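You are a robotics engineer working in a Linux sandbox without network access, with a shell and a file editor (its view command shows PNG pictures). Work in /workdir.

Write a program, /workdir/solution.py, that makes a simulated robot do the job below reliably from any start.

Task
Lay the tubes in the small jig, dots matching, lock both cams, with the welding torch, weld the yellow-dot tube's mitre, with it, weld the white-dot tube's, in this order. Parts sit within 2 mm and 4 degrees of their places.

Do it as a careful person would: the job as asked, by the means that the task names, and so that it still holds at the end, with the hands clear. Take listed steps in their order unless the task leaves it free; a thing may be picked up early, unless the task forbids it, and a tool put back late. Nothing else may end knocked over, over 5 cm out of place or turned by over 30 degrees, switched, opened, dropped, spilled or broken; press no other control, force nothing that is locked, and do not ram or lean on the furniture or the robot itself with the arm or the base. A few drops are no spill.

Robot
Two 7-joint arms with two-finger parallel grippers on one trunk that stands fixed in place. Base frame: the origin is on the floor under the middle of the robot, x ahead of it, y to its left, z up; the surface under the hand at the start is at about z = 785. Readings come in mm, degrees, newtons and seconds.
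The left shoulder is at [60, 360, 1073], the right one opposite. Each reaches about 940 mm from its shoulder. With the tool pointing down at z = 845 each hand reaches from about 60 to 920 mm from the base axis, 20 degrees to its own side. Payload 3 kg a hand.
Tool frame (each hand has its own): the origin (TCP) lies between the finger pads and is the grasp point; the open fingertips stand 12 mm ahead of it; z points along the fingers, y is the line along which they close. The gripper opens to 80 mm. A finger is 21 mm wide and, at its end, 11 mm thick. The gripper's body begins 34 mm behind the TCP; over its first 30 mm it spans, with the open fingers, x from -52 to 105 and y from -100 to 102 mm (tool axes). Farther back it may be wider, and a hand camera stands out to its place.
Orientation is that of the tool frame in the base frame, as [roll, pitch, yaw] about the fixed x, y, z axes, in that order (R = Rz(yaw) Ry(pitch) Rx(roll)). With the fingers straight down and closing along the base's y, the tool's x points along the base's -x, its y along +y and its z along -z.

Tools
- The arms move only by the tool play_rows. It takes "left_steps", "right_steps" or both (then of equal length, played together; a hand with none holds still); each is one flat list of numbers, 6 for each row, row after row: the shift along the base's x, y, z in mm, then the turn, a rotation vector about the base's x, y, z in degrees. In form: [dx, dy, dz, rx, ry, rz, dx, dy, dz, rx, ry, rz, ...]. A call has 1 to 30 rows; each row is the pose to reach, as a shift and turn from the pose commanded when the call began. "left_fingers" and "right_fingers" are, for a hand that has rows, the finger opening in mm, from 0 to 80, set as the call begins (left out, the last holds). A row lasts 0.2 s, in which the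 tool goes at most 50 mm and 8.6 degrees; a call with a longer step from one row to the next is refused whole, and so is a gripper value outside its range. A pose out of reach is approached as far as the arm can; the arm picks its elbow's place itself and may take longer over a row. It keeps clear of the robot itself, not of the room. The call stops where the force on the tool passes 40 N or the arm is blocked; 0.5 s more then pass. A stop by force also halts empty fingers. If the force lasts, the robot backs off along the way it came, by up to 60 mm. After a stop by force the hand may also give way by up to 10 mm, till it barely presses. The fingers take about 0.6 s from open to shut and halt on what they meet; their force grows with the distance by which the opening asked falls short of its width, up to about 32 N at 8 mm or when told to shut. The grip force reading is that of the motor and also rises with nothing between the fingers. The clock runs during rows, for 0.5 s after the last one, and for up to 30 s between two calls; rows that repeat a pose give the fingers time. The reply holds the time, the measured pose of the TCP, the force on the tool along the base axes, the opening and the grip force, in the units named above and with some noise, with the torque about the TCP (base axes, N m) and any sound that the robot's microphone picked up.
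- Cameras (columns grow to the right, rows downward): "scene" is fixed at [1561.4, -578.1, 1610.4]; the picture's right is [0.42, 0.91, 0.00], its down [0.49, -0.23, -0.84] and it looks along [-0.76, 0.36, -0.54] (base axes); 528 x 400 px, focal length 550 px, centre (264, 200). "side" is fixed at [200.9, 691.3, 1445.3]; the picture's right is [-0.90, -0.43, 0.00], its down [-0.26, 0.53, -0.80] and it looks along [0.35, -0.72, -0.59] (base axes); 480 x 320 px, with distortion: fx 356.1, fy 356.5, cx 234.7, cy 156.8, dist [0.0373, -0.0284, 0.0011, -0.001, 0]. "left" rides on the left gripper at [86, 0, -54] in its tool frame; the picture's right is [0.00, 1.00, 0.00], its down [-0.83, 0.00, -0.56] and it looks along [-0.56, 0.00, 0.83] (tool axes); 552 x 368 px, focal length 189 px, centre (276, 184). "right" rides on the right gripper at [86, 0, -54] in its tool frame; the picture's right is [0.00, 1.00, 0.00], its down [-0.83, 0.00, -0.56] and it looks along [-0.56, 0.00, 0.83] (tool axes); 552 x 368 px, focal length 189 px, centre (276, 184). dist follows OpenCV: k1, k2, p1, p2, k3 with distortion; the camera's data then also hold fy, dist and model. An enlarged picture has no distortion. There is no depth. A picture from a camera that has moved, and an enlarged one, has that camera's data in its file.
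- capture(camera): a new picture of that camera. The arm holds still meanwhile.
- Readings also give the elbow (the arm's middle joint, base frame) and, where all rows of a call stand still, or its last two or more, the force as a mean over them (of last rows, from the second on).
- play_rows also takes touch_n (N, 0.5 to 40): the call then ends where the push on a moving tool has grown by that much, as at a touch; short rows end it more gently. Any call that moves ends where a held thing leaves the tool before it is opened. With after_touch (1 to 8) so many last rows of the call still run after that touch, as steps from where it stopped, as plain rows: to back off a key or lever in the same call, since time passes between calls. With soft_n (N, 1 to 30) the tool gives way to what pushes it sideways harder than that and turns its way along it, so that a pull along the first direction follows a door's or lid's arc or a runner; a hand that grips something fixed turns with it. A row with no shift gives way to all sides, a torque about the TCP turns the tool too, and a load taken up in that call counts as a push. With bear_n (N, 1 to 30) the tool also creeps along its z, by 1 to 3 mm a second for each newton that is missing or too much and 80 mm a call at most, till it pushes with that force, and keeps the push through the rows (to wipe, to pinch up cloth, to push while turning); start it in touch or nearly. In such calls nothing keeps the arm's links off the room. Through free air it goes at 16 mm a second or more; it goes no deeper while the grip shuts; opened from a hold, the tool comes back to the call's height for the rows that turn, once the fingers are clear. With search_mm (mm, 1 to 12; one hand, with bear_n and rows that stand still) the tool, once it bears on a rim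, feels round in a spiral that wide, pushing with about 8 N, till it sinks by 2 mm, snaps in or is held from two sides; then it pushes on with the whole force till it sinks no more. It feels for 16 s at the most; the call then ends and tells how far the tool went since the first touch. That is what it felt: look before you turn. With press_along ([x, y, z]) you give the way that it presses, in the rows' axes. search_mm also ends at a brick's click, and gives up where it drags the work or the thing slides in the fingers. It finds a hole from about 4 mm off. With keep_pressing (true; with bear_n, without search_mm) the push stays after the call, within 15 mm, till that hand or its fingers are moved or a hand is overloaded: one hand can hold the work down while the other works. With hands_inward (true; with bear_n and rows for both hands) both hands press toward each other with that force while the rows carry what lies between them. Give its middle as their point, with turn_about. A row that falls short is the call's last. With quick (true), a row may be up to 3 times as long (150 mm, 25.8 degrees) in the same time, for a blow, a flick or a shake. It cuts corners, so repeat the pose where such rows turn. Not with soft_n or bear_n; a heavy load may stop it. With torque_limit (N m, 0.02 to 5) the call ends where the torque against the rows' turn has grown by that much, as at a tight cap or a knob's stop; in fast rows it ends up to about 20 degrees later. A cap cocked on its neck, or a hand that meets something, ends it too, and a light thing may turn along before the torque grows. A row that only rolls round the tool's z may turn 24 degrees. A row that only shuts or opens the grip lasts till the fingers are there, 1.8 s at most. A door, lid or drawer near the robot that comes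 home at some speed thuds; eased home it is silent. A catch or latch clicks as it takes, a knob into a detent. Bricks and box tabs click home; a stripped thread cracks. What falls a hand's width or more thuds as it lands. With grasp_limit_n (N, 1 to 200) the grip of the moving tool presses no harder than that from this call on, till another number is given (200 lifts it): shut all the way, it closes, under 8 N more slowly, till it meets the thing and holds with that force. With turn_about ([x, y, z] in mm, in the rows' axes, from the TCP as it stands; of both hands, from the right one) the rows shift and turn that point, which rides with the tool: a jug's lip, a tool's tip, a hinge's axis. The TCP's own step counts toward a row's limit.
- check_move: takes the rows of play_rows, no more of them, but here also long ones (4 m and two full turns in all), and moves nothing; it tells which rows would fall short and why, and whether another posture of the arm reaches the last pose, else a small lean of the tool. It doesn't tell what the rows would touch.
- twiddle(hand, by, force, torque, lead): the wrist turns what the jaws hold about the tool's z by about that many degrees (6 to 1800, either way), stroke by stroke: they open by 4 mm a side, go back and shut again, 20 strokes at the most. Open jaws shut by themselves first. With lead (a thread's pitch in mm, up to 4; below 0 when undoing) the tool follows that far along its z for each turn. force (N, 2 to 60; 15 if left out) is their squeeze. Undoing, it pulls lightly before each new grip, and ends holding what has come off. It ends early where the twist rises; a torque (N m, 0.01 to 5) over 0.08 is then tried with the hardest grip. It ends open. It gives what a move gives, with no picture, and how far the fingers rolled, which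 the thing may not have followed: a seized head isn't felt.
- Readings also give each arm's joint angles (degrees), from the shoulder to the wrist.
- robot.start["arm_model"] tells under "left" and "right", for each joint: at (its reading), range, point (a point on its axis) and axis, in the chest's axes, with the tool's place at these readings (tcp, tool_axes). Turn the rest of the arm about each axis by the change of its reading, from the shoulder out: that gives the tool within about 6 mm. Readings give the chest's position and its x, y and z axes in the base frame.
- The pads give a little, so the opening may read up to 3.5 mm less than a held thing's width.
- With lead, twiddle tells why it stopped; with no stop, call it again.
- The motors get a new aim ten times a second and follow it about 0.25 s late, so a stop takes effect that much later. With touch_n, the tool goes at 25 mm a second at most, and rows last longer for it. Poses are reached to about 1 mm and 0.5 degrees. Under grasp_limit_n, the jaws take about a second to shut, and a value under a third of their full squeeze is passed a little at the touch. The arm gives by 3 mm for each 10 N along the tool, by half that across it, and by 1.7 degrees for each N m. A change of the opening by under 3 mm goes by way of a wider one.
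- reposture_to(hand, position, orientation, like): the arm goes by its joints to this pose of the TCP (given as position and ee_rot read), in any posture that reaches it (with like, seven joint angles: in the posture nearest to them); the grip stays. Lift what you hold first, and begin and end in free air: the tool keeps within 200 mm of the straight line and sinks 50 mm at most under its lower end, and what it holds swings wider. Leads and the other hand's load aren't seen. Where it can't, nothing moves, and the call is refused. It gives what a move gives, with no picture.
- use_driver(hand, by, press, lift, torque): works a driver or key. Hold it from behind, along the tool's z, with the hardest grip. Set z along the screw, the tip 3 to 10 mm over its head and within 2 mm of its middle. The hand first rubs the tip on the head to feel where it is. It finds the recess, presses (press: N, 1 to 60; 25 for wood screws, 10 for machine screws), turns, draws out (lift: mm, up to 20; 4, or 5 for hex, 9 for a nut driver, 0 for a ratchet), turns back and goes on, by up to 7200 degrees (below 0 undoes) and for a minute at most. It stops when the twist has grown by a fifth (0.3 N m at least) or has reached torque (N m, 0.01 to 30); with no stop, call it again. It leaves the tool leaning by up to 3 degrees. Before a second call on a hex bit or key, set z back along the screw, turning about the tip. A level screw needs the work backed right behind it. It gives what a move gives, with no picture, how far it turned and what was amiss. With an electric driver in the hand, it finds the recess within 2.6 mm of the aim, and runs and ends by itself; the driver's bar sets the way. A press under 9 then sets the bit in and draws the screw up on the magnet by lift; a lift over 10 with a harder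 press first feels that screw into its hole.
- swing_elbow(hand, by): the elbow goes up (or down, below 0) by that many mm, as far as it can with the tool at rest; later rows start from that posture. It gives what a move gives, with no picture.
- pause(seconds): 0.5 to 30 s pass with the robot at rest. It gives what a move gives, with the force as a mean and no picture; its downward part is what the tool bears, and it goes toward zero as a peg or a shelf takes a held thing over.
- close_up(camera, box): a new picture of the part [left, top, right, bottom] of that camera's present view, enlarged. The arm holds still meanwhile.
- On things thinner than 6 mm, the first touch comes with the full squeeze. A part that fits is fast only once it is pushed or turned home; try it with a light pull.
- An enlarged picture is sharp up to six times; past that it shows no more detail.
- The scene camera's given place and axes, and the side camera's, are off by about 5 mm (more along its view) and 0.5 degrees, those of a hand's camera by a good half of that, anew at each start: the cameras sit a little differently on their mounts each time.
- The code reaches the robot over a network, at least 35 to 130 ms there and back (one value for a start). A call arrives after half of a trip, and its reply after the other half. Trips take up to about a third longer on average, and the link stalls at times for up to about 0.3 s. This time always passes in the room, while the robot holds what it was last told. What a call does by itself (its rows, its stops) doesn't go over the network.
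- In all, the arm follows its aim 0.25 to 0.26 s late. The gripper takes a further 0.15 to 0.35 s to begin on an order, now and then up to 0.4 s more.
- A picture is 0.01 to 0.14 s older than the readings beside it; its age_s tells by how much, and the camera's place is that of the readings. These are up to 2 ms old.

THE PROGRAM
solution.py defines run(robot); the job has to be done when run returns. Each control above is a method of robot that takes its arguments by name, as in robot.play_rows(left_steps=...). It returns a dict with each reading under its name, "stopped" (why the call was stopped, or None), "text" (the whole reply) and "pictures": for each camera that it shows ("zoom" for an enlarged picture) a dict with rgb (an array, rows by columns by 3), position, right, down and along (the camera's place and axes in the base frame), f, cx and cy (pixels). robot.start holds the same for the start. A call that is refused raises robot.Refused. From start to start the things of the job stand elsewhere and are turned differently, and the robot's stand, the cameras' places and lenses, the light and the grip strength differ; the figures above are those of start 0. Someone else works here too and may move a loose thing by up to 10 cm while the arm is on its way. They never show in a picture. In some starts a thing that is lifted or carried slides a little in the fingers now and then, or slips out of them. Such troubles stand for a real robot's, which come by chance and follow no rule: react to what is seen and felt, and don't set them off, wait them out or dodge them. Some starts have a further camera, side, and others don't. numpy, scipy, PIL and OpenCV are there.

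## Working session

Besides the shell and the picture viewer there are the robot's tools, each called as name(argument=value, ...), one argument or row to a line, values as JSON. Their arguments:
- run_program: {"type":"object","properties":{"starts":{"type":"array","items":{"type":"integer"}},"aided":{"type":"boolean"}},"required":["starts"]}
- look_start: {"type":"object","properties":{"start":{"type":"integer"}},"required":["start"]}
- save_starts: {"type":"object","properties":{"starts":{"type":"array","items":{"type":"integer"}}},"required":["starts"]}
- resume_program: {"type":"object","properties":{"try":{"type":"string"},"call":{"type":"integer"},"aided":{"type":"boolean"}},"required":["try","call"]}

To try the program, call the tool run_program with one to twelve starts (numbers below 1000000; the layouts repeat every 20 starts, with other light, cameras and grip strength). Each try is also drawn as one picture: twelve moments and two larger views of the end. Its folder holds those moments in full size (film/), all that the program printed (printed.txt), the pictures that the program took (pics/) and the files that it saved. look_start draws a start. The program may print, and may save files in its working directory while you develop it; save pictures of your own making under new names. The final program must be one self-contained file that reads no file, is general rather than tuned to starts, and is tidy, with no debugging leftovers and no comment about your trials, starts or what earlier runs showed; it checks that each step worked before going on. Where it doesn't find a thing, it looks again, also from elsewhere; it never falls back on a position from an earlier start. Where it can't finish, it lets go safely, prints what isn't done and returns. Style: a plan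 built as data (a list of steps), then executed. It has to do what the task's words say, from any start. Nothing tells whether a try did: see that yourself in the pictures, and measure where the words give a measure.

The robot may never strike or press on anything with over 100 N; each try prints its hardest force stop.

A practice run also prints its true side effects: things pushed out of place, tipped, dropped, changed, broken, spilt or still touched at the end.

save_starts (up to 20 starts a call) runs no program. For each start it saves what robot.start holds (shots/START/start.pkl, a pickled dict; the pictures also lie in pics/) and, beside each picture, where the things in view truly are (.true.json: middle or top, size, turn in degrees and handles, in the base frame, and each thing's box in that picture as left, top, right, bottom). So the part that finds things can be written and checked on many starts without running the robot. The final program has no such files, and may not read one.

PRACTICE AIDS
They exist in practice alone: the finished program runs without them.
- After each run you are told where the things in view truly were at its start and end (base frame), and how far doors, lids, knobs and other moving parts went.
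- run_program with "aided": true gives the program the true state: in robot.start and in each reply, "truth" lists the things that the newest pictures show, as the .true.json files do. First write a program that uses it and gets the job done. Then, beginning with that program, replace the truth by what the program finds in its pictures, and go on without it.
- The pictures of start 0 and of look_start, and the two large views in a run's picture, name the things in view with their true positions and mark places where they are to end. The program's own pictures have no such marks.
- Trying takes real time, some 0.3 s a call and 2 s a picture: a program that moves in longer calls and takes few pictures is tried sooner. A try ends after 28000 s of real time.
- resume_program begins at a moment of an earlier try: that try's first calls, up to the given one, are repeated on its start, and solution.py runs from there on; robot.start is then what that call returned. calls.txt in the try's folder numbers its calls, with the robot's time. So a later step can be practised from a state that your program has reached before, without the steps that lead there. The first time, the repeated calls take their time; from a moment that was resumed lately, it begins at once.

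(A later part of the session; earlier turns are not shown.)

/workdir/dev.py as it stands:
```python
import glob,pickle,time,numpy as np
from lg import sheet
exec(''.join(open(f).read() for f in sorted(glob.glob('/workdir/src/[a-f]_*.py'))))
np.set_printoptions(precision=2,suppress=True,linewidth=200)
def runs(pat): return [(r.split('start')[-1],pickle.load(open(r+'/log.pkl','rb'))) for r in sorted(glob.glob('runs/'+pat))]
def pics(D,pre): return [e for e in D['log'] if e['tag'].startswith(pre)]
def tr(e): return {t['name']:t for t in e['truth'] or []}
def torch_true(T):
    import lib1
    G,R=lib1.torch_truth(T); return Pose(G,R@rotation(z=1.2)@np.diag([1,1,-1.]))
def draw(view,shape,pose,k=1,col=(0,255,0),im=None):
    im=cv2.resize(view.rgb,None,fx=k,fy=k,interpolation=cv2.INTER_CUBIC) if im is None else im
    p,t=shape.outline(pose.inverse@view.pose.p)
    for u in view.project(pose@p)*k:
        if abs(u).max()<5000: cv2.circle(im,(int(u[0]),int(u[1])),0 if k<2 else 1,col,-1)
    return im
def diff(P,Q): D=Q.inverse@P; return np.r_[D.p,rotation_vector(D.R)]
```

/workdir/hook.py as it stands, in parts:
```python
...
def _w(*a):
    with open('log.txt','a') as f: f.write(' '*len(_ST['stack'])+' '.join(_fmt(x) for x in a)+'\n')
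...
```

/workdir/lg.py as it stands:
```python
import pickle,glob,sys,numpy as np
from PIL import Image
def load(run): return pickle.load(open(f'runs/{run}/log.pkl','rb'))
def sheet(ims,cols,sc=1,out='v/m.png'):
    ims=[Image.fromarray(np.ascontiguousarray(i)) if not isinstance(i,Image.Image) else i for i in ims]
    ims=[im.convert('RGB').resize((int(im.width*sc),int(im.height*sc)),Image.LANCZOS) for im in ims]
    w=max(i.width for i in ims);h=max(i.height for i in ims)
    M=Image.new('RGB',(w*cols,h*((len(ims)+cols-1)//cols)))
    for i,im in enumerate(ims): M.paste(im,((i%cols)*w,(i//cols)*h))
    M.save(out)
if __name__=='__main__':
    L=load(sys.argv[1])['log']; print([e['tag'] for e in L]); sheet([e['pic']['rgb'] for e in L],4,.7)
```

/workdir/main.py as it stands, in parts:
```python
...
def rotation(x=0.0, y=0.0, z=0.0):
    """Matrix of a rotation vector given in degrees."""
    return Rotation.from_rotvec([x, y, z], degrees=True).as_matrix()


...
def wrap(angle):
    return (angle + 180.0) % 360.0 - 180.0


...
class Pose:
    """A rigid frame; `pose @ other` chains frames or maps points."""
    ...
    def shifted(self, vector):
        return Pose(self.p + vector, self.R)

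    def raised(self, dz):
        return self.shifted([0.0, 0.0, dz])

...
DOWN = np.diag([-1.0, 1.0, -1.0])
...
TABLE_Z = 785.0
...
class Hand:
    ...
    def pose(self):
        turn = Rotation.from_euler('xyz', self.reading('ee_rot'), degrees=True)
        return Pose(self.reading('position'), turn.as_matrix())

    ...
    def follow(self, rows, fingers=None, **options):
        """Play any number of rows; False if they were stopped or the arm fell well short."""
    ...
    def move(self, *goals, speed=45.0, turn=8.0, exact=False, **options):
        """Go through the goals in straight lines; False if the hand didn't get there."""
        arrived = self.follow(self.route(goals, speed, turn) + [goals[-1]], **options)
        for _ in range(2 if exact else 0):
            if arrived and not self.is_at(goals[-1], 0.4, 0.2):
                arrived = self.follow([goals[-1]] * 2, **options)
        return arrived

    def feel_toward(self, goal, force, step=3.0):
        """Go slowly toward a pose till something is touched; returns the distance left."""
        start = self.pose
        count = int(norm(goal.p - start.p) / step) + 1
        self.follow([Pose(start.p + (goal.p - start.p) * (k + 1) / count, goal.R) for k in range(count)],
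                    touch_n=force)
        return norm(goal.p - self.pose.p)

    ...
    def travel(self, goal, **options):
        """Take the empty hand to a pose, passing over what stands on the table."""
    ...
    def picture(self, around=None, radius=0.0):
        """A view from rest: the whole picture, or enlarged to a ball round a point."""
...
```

```bash
cd /workdir && cat src/b_dots.py src/e_torch.py src/f_jig.py; cat hook.py x4.py build.sh lw.py t24.py t18.py
```

```text
def plane_grid(centre, half_x, half_y, step):
    """Points of a level patch; rows run along x and columns along y."""
    xs = np.arange(-half_x, half_x + step / 2, step)
    ys = np.arange(-half_y, half_y + step / 2, step)
    return np.stack(np.meshgrid(xs, ys, [0.0], indexing='ij'), -1)[:, :, 0] + centre


def tint(rgb, colour):
    """How strongly each pixel has the colour of a paint dot."""
    r, g, b = np.moveaxis(rgb.astype(np.float32), -1, 0)
    if colour == 'red':
        return r - np.maximum(g, b)
    if colour == 'yellow':
        return np.minimum(r, g) - b
    return 2 * np.minimum(np.minimum(r, g), b) - np.maximum(np.maximum(r, g), b)


DOT_RADIUS = 7.0
DOT_CONTRAST = 45.0


def dot_map(view, colour, grid, step):
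    """From 0 to 1: how much each place of a level grid stands out from all sides like a dot."""
    patch = tint(view.sample(view.rgb, grid), colour)
    ring = np.radians(np.arange(0, 360, 45))

    def around(radius):
        shifts = np.c_[np.cos(ring), np.sin(ring)] * radius / step
        return [cv2.warpAffine(patch, np.float32([[1, 0, dx], [0, 1, dy]]), patch.shape[::-1],
                               borderValue=255) for dx, dy in shifts]

    patch = cv2.GaussianBlur(patch, (0, 0), 1.0 / step)
    inner, outer = np.sort(around(DOT_RADIUS - 3), 0), np.sort(around(DOT_RADIUS + 3), 0)
    return np.clip((inner[1] - outer[-2]) / DOT_CONTRAST, 0, 1)


def dot_centre(view, colour, guess, reach=8.0):
    """Middle of a whole, round dot near `guess`, at that height; None if there is none."""
    step = 0.5
    grid = plane_grid(guess, reach + 12, reach + 12, step)
    strength = cv2.GaussianBlur(dot_map(view, colour, grid, step), (0, 0), 1.5 / step)
    strength[np.linalg.norm(grid - guess, axis=-1) > reach] = 0
    peak = np.unravel_index(strength.argmax(), strength.shape)
    if strength[peak] < 0.15:
        return None
    centre, angles = grid[peak], np.radians(np.arange(0, 360, 10))
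    spokes = np.c_[np.cos(angles), np.sin(angles), 0 * angles]
    radii = np.arange(3.0, 11.01, 0.25)
    image = cv2.GaussianBlur(tint(view.rgb, colour), (0, 0), 0.6)
    for _ in range(3):
        profiles = view.sample(image, centre + spokes[:, None] * radii[:, None])
        fall = np.maximum(profiles[:, :-1] - profiles[:, 1:], 0) ** 3 + 1e-6
        rim = fall @ (radii[1:] - 0.125) / fall.sum(1)
        circle = least_squares(lambda c: spokes[:, :2] @ c[:2] + c[2] - rim, [0, 0, DOT_RADIUS],
                               loss='cauchy', f_scale=0.3)
        centre = centre + [*circle.x[:2], 0]
    round_enough = np.mean(np.abs(circle.fun) < 0.6) > 0.8 and abs(circle.x[2] - DOT_RADIUS) < 1.0
    return centre if round_enough else None


# ---------------------------------------------------------------- the jig

# The jig's frame: the origin is the inner red dot on the plate's top, y points to the cams.
TABLE_Z = 785.0
PLATE_THICKNESS = 10.0
PAINT = 0.6
JIG_DOTS = [('red', (0.0, 0.0, PAINT)), ('red', (0.0, -22.6, PAINT)),
            ('yellow', (-67.9, 76.0, PAINT)), ('yellow', (-91.6, 68.0, PAINT)),
            ('white', (67.9, 76.0, PAINT)), ('white', (91.6, 68.0, PAINT))]


def search_jig(view, centre, half_x, half_y):
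    """Rough pose of the jig, from the pattern of its six dots; None if it isn't seen."""
    step = 2.0
    grid = plane_grid([centre[0], centre[1], TABLE_Z + PLATE_THICKNESS], half_x, half_y, step)
    maps = {colour: cv2.GaussianBlur(cv2.dilate(dot_map(view, colour, grid, step), None), (0, 0), 1)
            for colour in ('red', 'yellow', 'white')}
    best, found = 2.4, None
    for yaw in np.arange(-30, 31, 1.5):
        votes = 0
        for colour, place in JIG_DOTS:
            dx, dy, _ = rotation(z=yaw) @ place / step
            votes = votes + cv2.warpAffine(maps[colour], np.float32([[1, 0, -dy], [0, 1, -dx]]),
                                           grid.shape[1::-1])
        if votes.max() > best:
            best = votes.max()
            found = Pose(grid[np.unravel_index(votes.argmax(), votes.shape)], rotation(z=yaw))
    return found


def calibrate(pictures, jig):
    """Fit a hand camera's mount and the jig's pose to the dots in several pictures.

    Returns (mount, jig), or None if too few dots were seen or they disagree."""
    def unpack(x):
        return x[:7], Pose(x[7:10], rotation(z=x[10]))

    def misfit(x, sightings):
        mount, pose = unpack(x)
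        views = [View(picture, mount) for picture in pictures]
        errors = [(views[i].project(pose @ place) - pixel) / 0.25 for i, place, pixel in sightings]
        expected = np.r_[mount / [3, 3, 4, 0.4, 0.4, 0.4, 0.5], (x[9] - TABLE_Z - PLATE_THICKNESS) / 2]
        return np.concatenate(errors + [expected])

    x = np.r_[np.zeros(7), jig.p, jig.yaw]
    for reach in (12.0, 4.0):
        mount, jig = unpack(x)
        sightings = []
        for i, picture in enumerate(pictures):
            view = View(picture, mount)
            for colour, place in JIG_DOTS:
                seen = dot_centre(view, colour, jig @ place, reach)
                if seen is not None:
                    sightings.append((i, place, view.project(seen)))
        if len(sightings) < 3 * len(pictures):
            return None
        fit = least_squares(misfit, x, args=(sightings,), loss='soft_l1')
        x = fit.x
    return unpack(x) if np.median(np.abs(fit.fun)) < 2.0 else None


# ---------------------------------------------------------------- the torch

class Rods:
    """Round bodies, each a chain of (x, y, radius) in the plane z = 0, with rims that show as edges."""

    def __init__(self, chains, rims=(), spacing=3.0):
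        rows = []
        for chain in chains:
            for start, end in zip(np.array(chain[:-1]), np.array(chain[1:])):
                length = norm(end[:2] - start[:2])
                count = max(1, round(length / spacing))
                rows += [np.r_[start + (end - start) * (k + 0.5) / count, (end - start) / length]
                         for k in range(count)]
        x, y, self.radii, dx, dy, self.tapers = np.array(rows).T
        self.centres, self.axes = np.c_[x, y, 0 * x], np.c_[dx, dy, 0 * x]
        rows = []
        for (x, y, radius), facing in rims:
            axis = np.r_[facing, 0.0]
            for angle in range(0, 360, 20):
                spoke = rotation(*(unit(axis) * angle))[:, 2]
                rows.append(([x, y, 0] + radius * spoke, np.cross(unit(axis), spoke), spoke, axis))
        self.rims = np.moveaxis(np.array(rows), 1, 0)

    def outline(self, eye):
        """Points and directions of the silhouette and the rims as they show from `eye`."""
        sight = eye - self.centres
        side = np.cross(self.axes, sight)
        offside = np.linalg.norm(side, axis=1, keepdims=True)
        toward = np.cross(side, self.axes) / offside
        lean = np.clip((self.radii + self.tapers * (sight * self.axes).sum(1))[:, None] / offside, -1, 1)
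        normals = [lean * toward + sign * np.sqrt(1 - lean ** 2) * side / offside for sign in (1, -1)]
        points, tangents, spokes, ends = self.rims
        sight = unit(eye - points)
        shown = np.maximum((sight * spokes).sum(1), (sight * ends).sum(1)) > 0.1
        return (np.vstack([self.centres + n * self.radii[:, None] for n in normals] + [points[shown]]),
                np.vstack([self.axes + n * self.tapers[:, None] for n in normals] + [tangents[shown]]))


# The torch's frame: the origin is the handle's middle, x points to the cable, y to the trigger.
BEND = 50.0
NOZZLE_AXIS = rotation(z=-BEND) @ [-1.0, 0.0, 0.0]
WIRE_TIP = np.array([-254.6, 84.7, 0.0])
HANDLE_RADIUS = 18.5
SCREW = np.array([-59.7, 0.0, -HANDLE_RADIUS])
SCREW_RADIUS = 2.3


def on_nozzle(behind_tip, radius):
    return (*(WIRE_TIP - behind_tip * NOZZLE_AXIS)[:2], radius)


HANDLE_RODS = [[(-85, 0, 10.5), (-76, 0, 16), (-45, 0, 18), (-25, 0, 16.3), (45, 0, 16.6), (62, 0, 18)],
               [(-62, 26, 4.3), (-16, 26, 4.3)], [(-97, 0, 9.3), (-85, 0, 9.3)]]
HANDLE_RIMS = [((-97, 0, 9.3), (-1, 0)), ((-85, 0, 9.5), (1e-3, 0)), ((-14, 26, 3.5), (1, 0))]
NECK_ROD = ([(-98, 0, 6.8)]
            + [(-166 - 38 * np.sin(a), 38 - 38 * np.cos(a), 6.8) for a in np.radians(np.arange(0, 51, 10))]
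            + [on_nozzle(70, 6.8)])
NOZZLE_ROD = [on_nozzle(63, 9.5), on_nozzle(26.8, 9.5), on_nozzle(10.8, 7)]
NOZZLE_RIMS = [(on_nozzle(10.8, 7), NOZZLE_AXIS[:2]), (on_nozzle(64.3, 9.5), 1e-3 * NOZZLE_AXIS[:2])]
HANDLE = Rods(HANDLE_RODS, HANDLE_RIMS)
TORCH = Rods(HANDLE_RODS + [NECK_ROD, NOZZLE_ROD], HANDLE_RIMS + NOZZLE_RIMS)
SWAN_NECK = Rods([NECK_ROD[1:], NOZZLE_ROD], NOZZLE_RIMS)
NOZZLE = Rods([NOZZLE_ROD], NOZZLE_RIMS, spacing=1.5)
TRIGGER_MIDDLE = np.array([-40.0, 25.0, 0.0])


def search_torch(views, centre, half_x, half_y):
    """Pose and match of the torch lying on the table, found by way of its red trigger."""
    step = 2.0
    grid = plane_grid([centre[0], centre[1], TABLE_Z + HANDLE_RADIUS], half_x, half_y, step)
    red = sum(tint(view.sample(view.rgb, grid), 'red') for view in views)
    red = np.maximum(cv2.GaussianBlur(red, (0, 0), 1) - cv2.GaussianBlur(red, (0, 0), 6) - 8, 0)
    coarse, fine = ([Edges(view, blur) for view in views] for blur in (1.8, 1.0))
    found = []
    for index in peaks(cv2.GaussianBlur(red, (0, 0), 6), 8, 15):
        turns = [Pose(grid[index], rotation(z=yaw) @ rotation(x=side)) @ Pose(-TRIGGER_MIDDLE)
                 for yaw in range(0, 360, 3) for side in (0, 180)]
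        for pose in sorted(turns, key=lambda pose: -match(coarse, TORCH, pose))[:2]:
            found.append(fit(coarse, TORCH, pose, (7, 4, 0, 0, 0, 3), rounds=6))
    found = [fit(fine, TORCH, pose, (3, 1.5, 0, 2, 0.3, 1)) for pose, _ in sorted(found, key=lambda item: -item[1])[:3]]
    return max(found, key=lambda item: item[1], default=(None, 0.0))


def find_screw(view):
    """Where the bright screw head on the held torch's dark handle is, from its place and size; or None."""
    grey = view.rgb.mean(2).astype(np.float32)
    shade, found = np.log(grey + 10), []
    for radius in (6.5, 8, 10, 12.5, 15.5, 19):
        blobs = cv2.GaussianBlur(shade, (0, 0), 0.5 * radius) - cv2.GaussianBlur(shade, (0, 0), radius)
        for row, column in np.add(peaks(blobs[40:290, 230:322], 3, 15), [40, 230]):
            reach = int(1.7 * radius)
            dy, dx = np.mgrid[-reach:reach + 1, -reach:reach + 1]
            patch, spread = grey[row + dy, column + dx], np.hypot(dx, dy) / radius
            ring = patch[(spread > 1.35) & (spread < 1.7)]
            dark, bright = np.median(ring), np.median(patch[spread < 0.7])
            cover = np.clip(2 * (patch - dark) / max(bright - dark, 1) - 0.5, 0, 1) * (spread < 1.5)
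            if bright < 1.2 * np.percentile(ring, 95) + 5:
                continue
            offsets = np.c_[dx.ravel(), dy.ravel()]
            moments = np.cov(offsets.T, aweights=cover.ravel() + 1e-9, ddof=0)
            across, down = 2 * np.sqrt(np.diag(moments))
            if 0.5 < down / across < 1.3 and cover.sum() > 0.93 * np.pi * across * down:
                pixel = np.average(offsets, 0, cover.ravel()) + [column + 0.5, row + 0.5]
                ray = view.rays(pixel)
                depth = SCREW_RADIUS * view.f / (across - 0.6) / (ray @ view.pose.R[:, 2])
                found.append((np.log(bright / (dark + 5)) - abs(np.log(across / radius)), view.pose.p + depth * ray))
    return max(found, key=lambda item: item[0], default=(0, None))[1]


# ---------------------------------------------------------------- cams, cable and beads

class Cam:
    """A cam lever; its angle is 0 when open and 90 when locked."""

    def __init__(self, colour, side):
        self.colour, self.side = colour, side

    def knob(self, angle):
        """Pose of the knob's middle in the jig's frame."""
        lever = Pose([67.5 * self.side, 147.5, 34.5], rotation(z=-angle * self.side))
        return lever @ Pose([-45.0 * self.side, 0, 0])


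YELLOW_CAM, WHITE_CAM = Cam('yellow', -1), Cam('white', 1)


def cam_angle(view, jig, cam):
    """The lever's angle and how clearly its knob shows there."""
    angles, image = np.arange(-10.0, 105.0), tint(view.rgb, cam.colour)
    spokes = np.array([rotation(z=angle)[0] for angle in range(0, 360, 15)])
    tops = np.array([(jig @ cam.knob(angle)).p + [0, 0, 9.5] for angle in angles])[:, None]
    edges = Edges(view, 1.5)
    rim = edges.strengths(tops + 9 * spokes, np.cross(spokes, [0, 0, 1.0]) + 0 * tops).mean(1)
    paint = view.sample(image, tops + 6 * spokes).mean(1)
    clearness = rim * paint / max(paint.max(), 1.0)
    return angles[clearness.argmax()], clearness.max()


def cable_across(view, jig):
    """From 0 to 1: how clearly a long dark band of the cable's width lies over the jig's plate."""
    shade = cv2.GaussianBlur(np.log(view.rgb.astype(np.float32).mean(2) + 10), (0, 0), 0.7)
    clearest = 0.0
    for yaw in range(0, 180, 5):
        grid = jig @ Pose([0, 85, 30], rotation(z=yaw)) @ plane_grid([0, 0, 0], 190, 190, 1.5)
        patch = cv2.blur(view.sample(shade, grid), (1, 7))
        rise = np.roll(patch, -1, 1) - np.roll(patch, 1, 1)
        sides = [cv2.dilate(np.roll(sign * rise, -5 * sign, 1), np.ones((1, 3))) for sign in (1, -1)]
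        uneven = cv2.dilate(np.abs(np.roll(patch, -2, 0) - np.roll(patch, 2, 0)), np.ones((1, 5)))
        band = cv2.blur(np.clip((np.minimum(*sides) - 2 * uneven) / 0.15, 0, 1), (1, 50))
        local = jig.inverse @ grid
        on_plate = (np.abs(local[..., 0]) < 90) & (np.abs(local[..., 1] - 70) < 100)
        clearest = max(clearest, band[on_plate].max())
    return clearest


def bead_shows(view, seam):
    """For points a millimetre apart along a seam: whether both flanks of a full bead run beside each."""
    ahead = unit(seam[-1] - seam[0])
    aside = np.outer([-1, 1], np.arange(3.3, 5.6, 0.25))[..., None] * np.cross([0, 0, 1.0], ahead)
    points = seam[:, None, None] + aside
    flanks = Edges(view, 1.5).strengths(points, ahead + 0 * points).max(2)
    return cv2.morphologyEx(flanks, cv2.MORPH_CLOSE, np.ones((3, 1))).min(1) > 0.3


# ======== development hooks ========
import pickle as _pk, sys as _sys, functools as _ft, time as _time
np.set_printoptions(precision=2,suppress=True,linewidth=200)
_STATES=[]; _LOG=[]; _ST={'stack':[]}
def _w(*a):
    with open('log.txt','a') as f: f.write(' '*len(_ST['stack'])+' '.join(_fmt(x) for x in a)+'\n')
def _fmt(x):
    if isinstance(x,Pose): return '<%s %s>'%(np.round(x.p,1),np.round(Rotation.from_matrix(x.R).as_euler('xyz',degrees=True),1))
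    if isinstance(x,(tuple,list)): return '('+' '.join(_fmt(y) for y in x)+')'
    if isinstance(x,(float,np.floating)): return '%.2f'%x
    if isinstance(x,Part): return x.colour
    if isinstance(x,Cam): return x.colour+'cam'
    if isinstance(x,(View,Job,dict)): return '.'
    return str(x)
class _Spy:
    def __init__(s,r): s.r=r; s.start=dict(r.start); s.Refused=r.Refused; s.n=0; s.last=r.start
    def __getattr__(s,k):
        def f(**a):
            s.n+=1
            _STATES.append((s.n-1,_freeze(_ST['job'])))
            try: r=getattr(s.r,k)(**a)
            except s.r.Refused as e: _w('REFUSED',k,str(e)); raise
            if k in('capture','close_up'):
                P=r['pictures'][a['camera'] if k=='capture' else 'zoom']; job=_ST['job']
                _LOG.append(dict(tag='/'.join(_ST['stack']),n=s.n,hand=a['camera'],pic=P,truth=r.get('truth'),mount=getattr(job,a['camera']).mount,jig=job.jig and (job.jig.p,job.jig.R),
                    left=(job.left.pose.p,job.left.pose.R),right=(job.right.pose.p,job.right.pose.R),held=job.torch_in_hand and (job.torch_in_hand.p,job.torch_in_hand.R)))
                _ST['T']={t['name']:t for t in r.get('truth') or []}
                _w('#%d pic %d'%(s.n,len(_LOG)-1),a['camera'])
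            else:
                s.last=r
                ex=[l for l in r['text'].split('\n') if not any(l.startswith(q) for q in('clock','left_','right_','chest','left joints','right joints','stops so'))]
                if k!='pause' or ex:
                    hs=[h for h in('left','right') if h+'_steps' in a or a.get('hand')==h]
                    _w('#%d'%s.n,r['clock'],k[:4],*[(h[0],len(a.get(h+'_steps',[]))//6,r[h+'_position'],'F',r[h+'_wrist_force'],'T',np.array(r[h+'_ft_torque'])@Rotation.from_euler('xyz',r[h+'_ee_rot'],degrees=True).as_matrix(),'gap',r[h+'_finger_gap'],'q',[int(x) for x in r[h+'_joint angles']]) for h in hs],'!!' if ex else '',*ex)
            return r
        return f
def _trace(f,name):
    @_ft.wraps(f)
    def g(*a,**k):
        lab=name+''.join(':'+x.colour for x in a if isinstance(x,(Part,Cam)))
        _w('>',lab); _ST['stack'].append(lab)
        try: r=f(*a,**k)
        finally: _ST['stack'].pop()
        ex=_ST['job'].torch_in_hand if 'track' in name or 'tip' in name else None
        _w('<',lab,r,*(['tip in hand',ex@WIRE_TIP,ex] if ex else [])); return r
    return g
_SKIP={'welding_turn','guide_torch','tip','holds_part','holds_torch','torch_at','seam_point','trigger_pose','lifting_path','park','twist'}
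_orig={}
for _k,_v in list(vars(Job).items()):
    if callable(_v) and not _k.startswith('_') and _k not in _SKIP: _orig[_v]=_trace(_v,_k); setattr(Job,_k,_orig[_v])
PLAN=[(t,_orig.get(f,f),*a) for t,f,*a in PLAN]
def _show(name):
    f=globals()[name]
    def g(*a,**k):
        r=f(*a,**k); _w('  =',name,r); return r
    globals()[name]=g
for _k in('search_jig','calibrate','cable_across','search_part','sight_part','search_torch','cam_angle'): _show(_k)
_init=Job.__init__
def _init2(s,robot): _ST['job']=s; _init(s,robot)
Job.__init__=_init2
_run=run
def run(robot):
    t=_time.time()
    try: _run(_Spy(robot))
    finally: _pk.dump(dict(log=_LOG,states=_STATES),open('log.pkl','wb')); _w('real s',_time.time()-t)
def _thaw(v):
    if isinstance(v,tuple) and len(v)==2 and getattr(v[1],'shape',0)==(3,3): return Pose(*v)
    if isinstance(v,set): return {p for p in PARTS if p.colour in v}
    if isinstance(v,dict): return {{p.colour:p for p in (BAR,YELLOW,WHITE)}.get(k,k):_thaw(x) for k,x in v.items()}
    return v
def _fr(v):
    if isinstance(v,Pose): return (v.p,v.R)
    if isinstance(v,set): return {k.colour for k in v}
    if isinstance(v,dict): return {getattr(k,'colour',k):_fr(x) for k,x in v.items()}
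    return v
def _freeze(job):
    st={k:_fr(v) for k,v in vars(job).items() if k not in('rig','left','right') and not callable(v)}
    st['mounts']={h:getattr(job,h).mount for h in('left','right')}; return st

PLAN=PLAN[:6]
#!/bin/bash
cd /workdir; cat src/[a-h]_*.py > main.py; cat main.py hook.py "$@" > solution.py; python3 -c "import solution"
import sys,re
run,a,b=sys.argv[1],int(sys.argv[2]),int(sys.argv[3]); on=False
for l in open(f'runs/{run}/log.txt'):
    t=l.strip(); m=re.match(r'#(\d+)',t)
    if m: on=a<=int(m.group(1))<=b
    if on and not t.startswith('> track_torch') and not re.match(r'#\d+ pic',t):
        t=re.sub(r'(\.\d)0\b',r'\1',t); t=re.sub(r' +',' ',t)
        if '-q' not in sys.argv: t=re.sub(r' q \([^)]*\)','',t)
        print(t[:260])
from dev import *
import sys
NM={'red':'mitred bar','yellow':'yellow-dot tube','white':'white-dot tube'}
for r in sorted(glob.glob('runs/'+sys.argv[1])):
  if not glob.glob(r+'/log.pkl'): continue
  D=pickle.load(open(r+'/log.pkl','rb')); L=[e for e in D['log'] if 'find_part' in e['tag']]
  for k in range(0,len(L),3):
    es=L[k:k+3]; views=[View(e['pic'],e['mount']) for e in es]; J=Pose(*es[0]['jig'])
    ray=views[1].rays([276,184]); c=views[1].pose.p+ray*(810-views[1].pose.p[2])/ray[2]
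    c=min([J@[-20,390,15],J@[0,130,15]],key=lambda m:norm(m-c))
    for part in PARTS:
        if len(sys.argv)>2 and part.colour not in es[0]['tag']: continue
        t0=time.time(); P=search_part(views,part,c); t=next((tr(e)[NM[part.colour]] for e in es if NM[part.colour] in tr(e)),None)
        print(r[5:],es[0]['n'],part.colour,'%.1fs'%(time.time()-t0),P and (P.p.round(1),Rotation.from_matrix(P.R).as_euler('ZYX',degrees=True).round(0),round(match([Edges(v,1.2) for v in views],part.shape,P),2)),t and (t['centre'],t['yaw'],t['tilt']))
from dev import *
import sys
for pat in sys.argv[1:]:
  for name,D in runs(pat):
    for i,e in enumerate(D['log']):
        if 'look_at_grip' in e['tag'] or ('pick_part' in e['tag']) or e['tag'].endswith(('lay:white','lay:yellow','lay:red')):
            T=tr(e); c=e['tag'].split(':')[1].split('/')[0]
            for k,t in T.items():
                if c in k and ('tube' in k or 'bar' in k):
                    if i<0: print(t)
                    print(name,i,e['n'],e['tag'][-22:],k,{q:t[q] for q in t if q not in('name','box','boxes','size')})
```

```bash
cd /workdir && python3 lw.py 028_start46 20 62 | cut -c1-200; ls runs/028_start46 runs/028_start46/pics | head -60
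```

```text
#22 47.1 play (l 16 (664.3 -153.5 919.8) F (-0.6 0.7 0.8) T [-0. 0.01 -0.02] gap 79.9)
#25 52.2 play (l 16 (644.2 -148.2 922.1) F (-0.2 0.8 -0.2) T [-0.01 -0. 0.02] gap 79.9)
= calibrate ([-0.68 1.99 1.16 0.03 -0.04 -0.35 -0.04] <[ 664.9 -187.6 795.1] [0. 0. 0.1]>)
< calibrate (. . . .)
< measure_jig None
> lay:red
> find_part:red
#28 58.4 play (l 15 (705.7 224.9 1100.6) F (0.9 -1.1 -0.3) T [0. 0.03 0.01] gap 79.9)
#31 63.5 play (l 16 (644.5 293.3 1092.4) F (0.1 -0.1 -0.9) T [-0.01 0.02 -0.01] gap 79.9)
#34 70.2 play (l 24 (597.1 184.1 1102.8) F (-0.3 0.1 -0.3) T [ 0.03 -0.04 -0.02] gap 79.9)
= search_part <[615.4 75.3 797.5] [ 0. 0. 16.]>
= search_part <[667.6 164.7 797.5] [ 0. 0. 17.]>
= search_part <[631.3 292.9 797.5] [ 0. 0. -43.2]>
< find_part:red <[615.4 75.3 797.5] [ 0. 0. 16.]>
> pick_part:red
> choose_grip:red
< choose_grip:red <[ 0. 0. 11.5] [180. 14. 180.]>
#37 77.8 play (l 12 (615.1 76.2 840.7) F (-0.1 0.5 0.3) T [-0.01 -0. -0.03] gap 34.6)
= sight_part None
< pick_part:red None
> find_part:red
#40 84.4 play (l 20 (659.4 146.4 998.2) F (-1.5 -0.4 0.5) T [-0.04 0. 0.03] gap 34.6)
#41 88.8 play (l 19 (704.7 224.6 1099.7) F (-0.7 -0.7 0.1) T [-0.01 -0.03 -0.02] gap 34.6)
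#44 93.9 play (l 16 (644.0 293.6 1093.5) F (0.5 -0.2 -0.3) T [0.01 0. 0.02] gap 34.6)
#47 100.6 play (l 24 (598.4 185.2 1102.5) F (-0.4 0.8 0.3) T [-0. 0.02 0.05] gap 34.6)
= search_part <[663.8 130.6 797.5] [ 0. 0. 15.6]>
= search_part <[668.3 164.8 797.5] [ 0. 0. 17.8]>
= search_part <[631.2 293.3 797.5] [ 0. 0. -43.]>
< find_part:red <[663.8 130.6 797.5] [ 0. 0. 15.6]>
> pick_part:red
> choose_grip:red
< choose_grip:red <[ 0. 0. 11.5] [180. 14. 180.]>
#50 106.4 play (l 2 (598.5 185.2 1102.5) F (-0.7 0.4 -0.3) T [0. 0.02 0.01] gap 34.6)
#51 109.6 repo (l 0 (598.5 184.8 1102.3) F (0.1 -0.6 0.8) T [ 0. -0.03 -0.01] gap 34.6)
#52 112.6 play (l 12 (663.7 129.8 841.0) F (-1.2 0.4 0.3) T [-0. -0. -0.01] gap 34.6)
= sight_part <[664.1 131.1 797.5] [ 0. 0. 15.1]>
#55 115.1 play (l 2 (663.7 131.8 828.2) F (-0.2 -0.2 -0.2) T [-0.03 0.01 0.02] gap 34.6)
#56 116.2 play (l 2 (664.9 131.6 829.2) F (0.6 0.9 -0.4) T [ 0.02 0.03 -0.01] gap 34.6)
#57 117.2 play (l 2 (664.4 130.6 829.1) F (-0.9 0.9 -0.7) T [ 0.01 0. -0. ] gap 34.6)
#58 118.6 play (l 5 (663.6 130.5 824.4) F (0.1 -0.3 0.3) T [-0.01 0.02 0.01] gap 34.6) !! stopped in row 4 (left hand): the force on the tool changed by as much as was asked; the commanded pose now li
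< pick_part:red None
> find_part:red
#59 123.3 play (l 20 (683.9 175.8 998.3) F (0.2 -0.4 -0.1) T [0.03 0.01 0. ] gap 34.6)
#60 127.7 play (l 19 (704.8 224.8 1099.6) F (0.5 0.0 0.0) T [-0. 0.01 -0.01] gap 34.6)
runs/028_start46:
calls.txt
film
film.png
log.pkl
log.txt
pics
printed.txt
solution.py

runs/028_start46/pics:
000_left.json
000_left.png
000_right.json
000_right.png
000_scene.json
000_scene.png
000_side.json
000_side.png
005_zoom.json
005_zoom.png
008_right.json
008_right.png
012_right.json
012_right.png
017_right.json
017_right.png
024_left.json
024_left.png
028_left.json
028_left.png
032_left.json
032_left.png
036_left.json
036_left.png
040_zoom.json
040_zoom.png
044_zoom.json
044_zoom.png
048_zoom.json
048_zoom.png
052_left.json
052_left.png
058_zoom.json
058_zoom.png
062_zoom.json
062_zoom.png
066_zoom.json
066_zoom.png
073_left.json
073_left.png
082_zoom.json
082_zoom.png
086_zoom.json
086_zoom.png
090_zoom.json
090_zoom.png
096_left.json
096_left.png
105_zoom.json
```

View /workdir/runs/028_start46/pics/062_zoom.png

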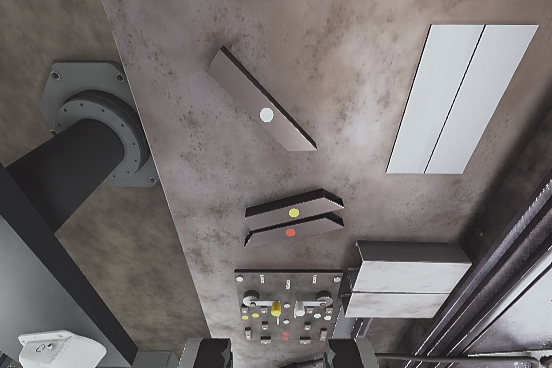

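View /workdir/runs/028_start46/pics/073_left.png

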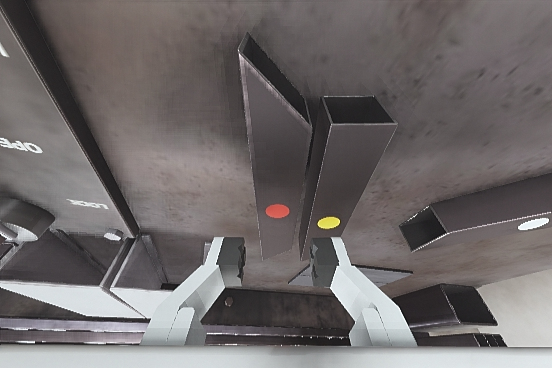

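```bash
cd /workdir && python3 lw.py 028_start62 104 136 | cut -c1-220; python3 t24.py '028_start6[25]' x; ls runs/028_start62/pics | tail -32 | grep png
```

```text
= sight_part <[556.6 270.3 797.5] [ 0. 0. -42.8]>
#105 188.4 play (l 2 (550.7 276.2 828.8) F (-0.8 -0.1 1.3) T [-0.01 -0. 0.02] gap 34.6)
#106 189.4 play (l 2 (551.2 275.4 828.9) F (0.9 -0.7 -0.9) T [-0.02 0.03 -0.02] gap 34.6)
#107 190.3 play (l 2 (551.2 275.4 829.0) F (0.1 -0.4 -0.3) T [ 0.04 -0.01 -0.03] gap 34.6)
#108 191.9 play (l 5 (549.8 275.5 809.2) F (-0.6 0.2 -0.1) T [0.01 0.04 0.01] gap 34.6)
#109 193.7 play (l 4 (550.0 275.6 809.2) F (0.7 0.5 0.1) T [ 0.03 0.06 -0.03] gap 24.6)
< pick_part:white <[-8.5 -0.6 11.7] [ 180. 0. -180.]>
> seat_part:white
#110 196.0 play (l 21 (555.9 210.6 871.0) F (0.5 -1.2 0.4) T [-0.11 0.04 0.02] gap 0.1) !! stopped in row 9 (left hand): the held thing left the tool; the commanded pose is now the measured one
< seat_part:white False
#111 197.9 play (l 4 (556.0 212.6 870.9) F (-0.1 -0.2 -0.5) T [-0.02 -0.01 -0.03] gap 34.9)
#112 199.5 play (l 5 (555.9 212.9 906.5) F (-0.8 -0.2 -0.6) T [0. 0.01 0. ] gap 34.9)
> is_seated:white
= sight_part None
< is_seated:white False
> find_part:white
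#115 206.1 play (l 23 (558.4 224.7 1099.6) F (0.5 0.2 0.5) T [ 0.01 0.04 -0.01] gap 34.9)
#118 211.1 play (l 16 (495.9 291.5 1092.3) F (0.0 -0.7 0.3) T [ 0.02 -0. -0. ] gap 34.9)
#121 217.6 play (l 24 (449.6 185.2 1102.6) F (0.3 -0.5 0.7) T [ 0. -0.01 -0.01] gap 34.9)
= search_part None
#124 235.0 play (l 18 (515.9 69.6 1101.7) F (-1.1 -0.7 0.2) T [ 0.01 -0.01 0.02] gap 34.9)
#125 239.2 play (l 18 (576.8 -35.5 1099.4) F (0.3 0.4 0.4) T [0.02 0.01 0.02] gap 34.9)
#128 243.9 play (l 15 (514.9 32.0 1093.3) F (-0.2 -0.4 -0.2) T [ 0. -0. 0.02] gap 34.9)
#131 250.4 play (l 24 (468.6 -75.1 1102.7) F (-0.1 0.0 -0.2) T [ 0.01 0. -0.02] gap 34.9)
= search_part None
< find_part:white None
> find_part:white
#134 270.0 play (l 18 (514.2 81.0 1101.1) F (0.1 -0.2 1.1) T [-0.04 0.02 -0.05] gap 34.9)
#135 274.2 play (l 18 (558.0 223.9 1100.0) F (-0.1 0.4 0.5) T [-0.01 0.03 -0.04] gap 34.9)
028_start62 30 red 0.7s (array([500.6, 123.6, 797.5]), array([150.,   0.,   0.]), 0.63) ([501.0, 124.0, 797.0], 60.0, 0)
028_start62 75 yellow 0.7s (array([412.1, 242.7, 797.5]), array([-151.,    0.,    0.]), 0.58) ([412.0, 243.0, 797.0], -152.0, 0)
028_start62 117 white 12.1s None ([572.0, 295.0, 797.0], -46.0, 90)
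028_start62 127 white 12.3s None ([572.0, 295.0, 797.0], -46.0, 90)
028_start62 137 white 14.4s None ([572.0, 295.0, 797.0], -46.0, 90)
028_start62 147 white 13.0s None ([572.0, 295.0, 797.0], -46.0, 90)
028_start62 157 white 12.4s None ([572.0, 295.0, 797.0], -46.0, 90)
028_start62 167 white 13.1s None ([572.0, 295.0, 797.0], -46.0, 90)
028_start62 177 white 11.7s None ([572.0, 295.0, 797.0], -46.0, 90)
028_start62 187 white 12.5s None ([572.0, 295.0, 797.0], -46.0, 90)
028_start65 30 red 0.5s (array([549. , 203. , 797.5]), array([156.,   0.,   0.]), 0.69) ([549.0, 204.0, 797.0], 66.0, 0)
028_start65 95 white 13.1s None ([717.0, 27.0, 817.0], -55.0, 157)
028_start65 105 white 13.9s None ([717.0, 27.0, 817.0], -55.0, 157)
028_start65 115 white 13.6s None ([717.0, 27.0, 817.0], -55.0, 157)
028_start65 125 white 16.2s None ([717.0, 27.0, 817.0], -55.0, 157)
028_start65 135 white 13.4s None ([717.0, 27.0, 817.0], -55.0, 157)
028_start65 145 white 13.2s None ([717.0, 27.0, 817.0], -55.0, 157)
028_start65 155 white 14.8s None ([717.0, 27.0, 817.0], -55.0, 157)
028_start65 165 white 12.3s None ([717.0, 27.0, 817.0], -55.0, 157)
175_zoom.png
180_zoom.png
183_zoom.png
187_zoom.png
192_zoom.png
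195_zoom.png
198_zoom.png
203_zoom.png
206_zoom.png
209_zoom.png
214_zoom.png
217_zoom.png
220_zoom.png
225_zoom.png
228_zoom.png
231_zoom.png
```

```bash
cd /workdir && python3 lw.py 028_start65 82 112 | cut -c1-220;  ls runs/028_start65/pics | tail -40 | grep png; cat dev.py
```

```text
= sight_part <[515. 373.2 797.5] [ 0. 0. -80.3]>
#83 151.6 play (l 2 (512.6 381.8 827.8) F (-1.1 0.3 -0.2) T [-0.03 -0.02 -0. ] gap 34.8)
#84 152.5 play (l 2 (513.8 381.5 829.2) F (0.9 0.3 -0.2) T [ 0.01 -0.03 0.01] gap 34.8)
#85 153.5 play (l 2 (513.7 381.5 827.9) F (-0.8 0.2 0.4) T [ 0. -0.02 0.03] gap 34.8)
#86 154.9 play (l 4 (512.2 380.5 810.3) F (-0.5 0.0 -0.9) T [-0.01 0.01 -0.03] gap 34.8)
#87 156.7 play (l 4 (512.3 381.3 810.7) F (0.5 -1.0 0.4) T [ 0.02 -0.03 0.02] gap 24.3)
< pick_part:white <[-8.5 -1.3 13.2] [-180. -0.1 180. ]>
> seat_part:white
#88 161.4 play (l 23 (673.2 -0.7 871.7) F (0.7 -0.6 -0.6) T [ 0.05 0.07 -0.01] gap 0.1) !! stopped in row 21 (left hand): the held thing left the tool; the commanded pose is now the measured one
< seat_part:white False
#89 163.2 play (l 4 (673.1 0.1 871.7) F (0.5 -0.8 0.5) T [-0.01 -0.01 -0.02] gap 34.9)
#90 164.8 play (l 5 (673.0 -0.0 906.4) F (-0.4 0.3 0.3) T [-0.01 -0.02 0.02] gap 34.9)
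> is_seated:white
= sight_part None
< is_seated:white False
> find_part:white
#93 169.9 play (l 16 (656.5 323.5 1101.6) F (0.3 -0.5 0.1) T [-0.02 -0.03 0.01] gap 34.9)
#96 174.8 play (l 16 (592.9 391.4 1092.9) F (0.5 -0.3 0.9) T [-0. -0.01 -0.01] gap 34.9)
#99 181.4 play (l 24 (546.0 285.3 1103.7) F (-0.2 -0.4 -0.2) T [ 0.04 -0.02 -0.01] gap 34.9)
= search_part None
#102 199.1 play (l 18 (613.4 170.3 1099.9) F (-0.4 -0.7 -0.7) T [-0.01 0.04 0. ] gap 34.9)
#103 203.2 play (l 18 (676.0 63.7 1099.9) F (-0.4 -0.5 0.1) T [-0.01 -0.01 -0.01] gap 34.9)
#106 208.2 play (l 15 (615.8 131.6 1094.3) F (-0.2 0.3 0.6) T [-0.01 0.02 -0.02] gap 34.9)
#109 214.7 play (l 24 (567.2 24.3 1102.3) F (0.3 -0.3 -0.3) T [0.03 0.03 0.01] gap 34.9)
= search_part None
< find_part:white None
> find_part:white
#112 233.7 play (l 18 (614.8 179.9 1102.4) F (0.7 -0.7 -0.4) T [ 0.01 -0.03 -0.01] gap 34.9)
134_zoom.png
138_zoom.png
143_zoom.png
146_zoom.png
150_zoom.png
155_zoom.png
158_zoom.png
162_zoom.png
167_zoom.png
170_zoom.png
174_zoom.png
179_zoom.png
182_zoom.png
185_zoom.png
190_zoom.png
193_zoom.png
196_zoom.png
201_zoom.png
204_zoom.png
207_zoom.png
import glob,pickle,time,numpy as np
from lg import sheet
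exec(''.join(open(f).read() for f in sorted(glob.glob('/workdir/src/[a-f]_*.py'))))
np.set_printoptions(precision=2,suppress=True,linewidth=200)
def runs(pat): return [(r.split('start')[-1],pickle.load(open(r+'/log.pkl','rb'))) for r in sorted(glob.glob('runs/'+pat))]
def pics(D,pre): return [e for e in D['log'] if e['tag'].startswith(pre)]
def tr(e): return {t['name']:t for t in e['truth'] or []}
def torch_true(T):
    import lib1
    G,R=lib1.torch_truth(T); return Pose(G,R@rotation(z=1.2)@np.diag([1,1,-1.]))
def draw(view,shape,pose,k=1,col=(0,255,0),im=None):
    im=cv2.resize(view.rgb,None,fx=k,fy=k,interpolation=cv2.INTER_CUBIC) if im is None else im
    p,t=shape.outline(pose.inverse@view.pose.p)
    for u in view.project(pose@p)*k:
        if abs(u).max()<5000: cv2.circle(im,(int(u[0]),int(u[1])),0 if k<2 else 1,col,-1)
    return im
def diff(P,Q): D=Q.inverse@P; return np.r_[D.p,rotation_vector(D.R)]
```

View /workdir/runs/028_start65/pics/146_zoom.png

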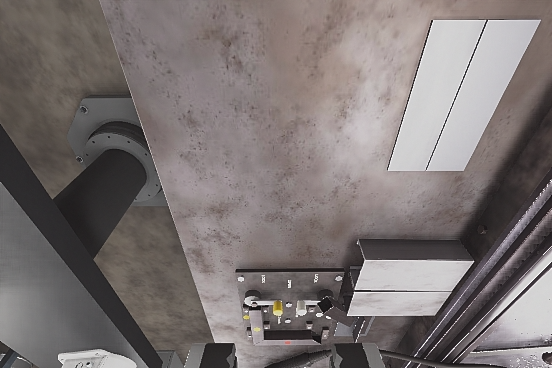

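View /workdir/runs/028_start62/pics/203_zoom.png

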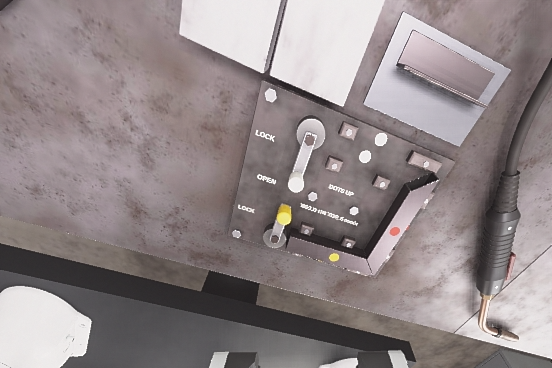

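```bash
cd /workdir && cp -r src old/src_028 && cat > x5.py <<'EOF'

def _truth(job,name):
    job.left.picture(); t=_ST['T'].get(name); _w('TRUTH',t and (t['centre'],t['yaw'],t['tilt'])); return t
def _exp(job):
    h=job.left; name='white-dot tube'
    T={t['name']:t for t in job.rig.robot.start['truth']}
    t=T[name]
    def frame(t):
        yaw=wrap(2*(t['yaw']))/2
        return Pose([*t['centre'][:2],TABLE_Z],rotation(z=yaw))
    # drag test
    F=frame(t); top=F@Pose([-8,0,25+12],DOWN)
    h.travel(top.raised(40),fingers=0); F=frame(_truth(job,name)); top=F@Pose([-8,0,25+12],DOWN)
    h.move(top.raised(8)); h.feel_toward(top.raised(-3),5,step=1.5)
    for k in range(3):
        p=h.pose; h.follow([p.shifted(F.R[:,1]*3*(j+1)) for j in range(3)],bear_n=10)
    h.move(h.pose.raised(40),fingers=70)
    # tumbles
    for k,(t0,extra,sg) in enumerate([(14,0,-1),(12,6,1),(8,10,-1),(20,0,1),(18,3,-1)]):
        t=_truth(job,name); F=frame(t)
        if sg<0: F=F@Pose(R=rotation(z=180))
        R=DOWN if sg>0 else rotation(z=180)@DOWN
        def at(y,z): return F@Pose([0,-12.5+y+35,z+12],R)
        h.move(at(-6,50)); h.move(at(-6,t0),exact=True)
        r=np.hypot(25,t0); a0=np.arctan2(t0,25)
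        rows=[at(-3,t0),at(0,t0),at(1.5,t0)]+[at(1.5+25-r*np.cos(a0+th),r*np.sin(a0+th)+extra*min(th/0.6,1)) for th in np.radians(np.linspace(0,65,16))[1:]]
        _w('variant',t0,extra,sg)
        h.follow(rows); h.move(h.pose.raised(40))
    _truth(job,name)
PLAN=[('x',_exp)]
EOF
./build.sh x5.py
```

```text
(no output)
```

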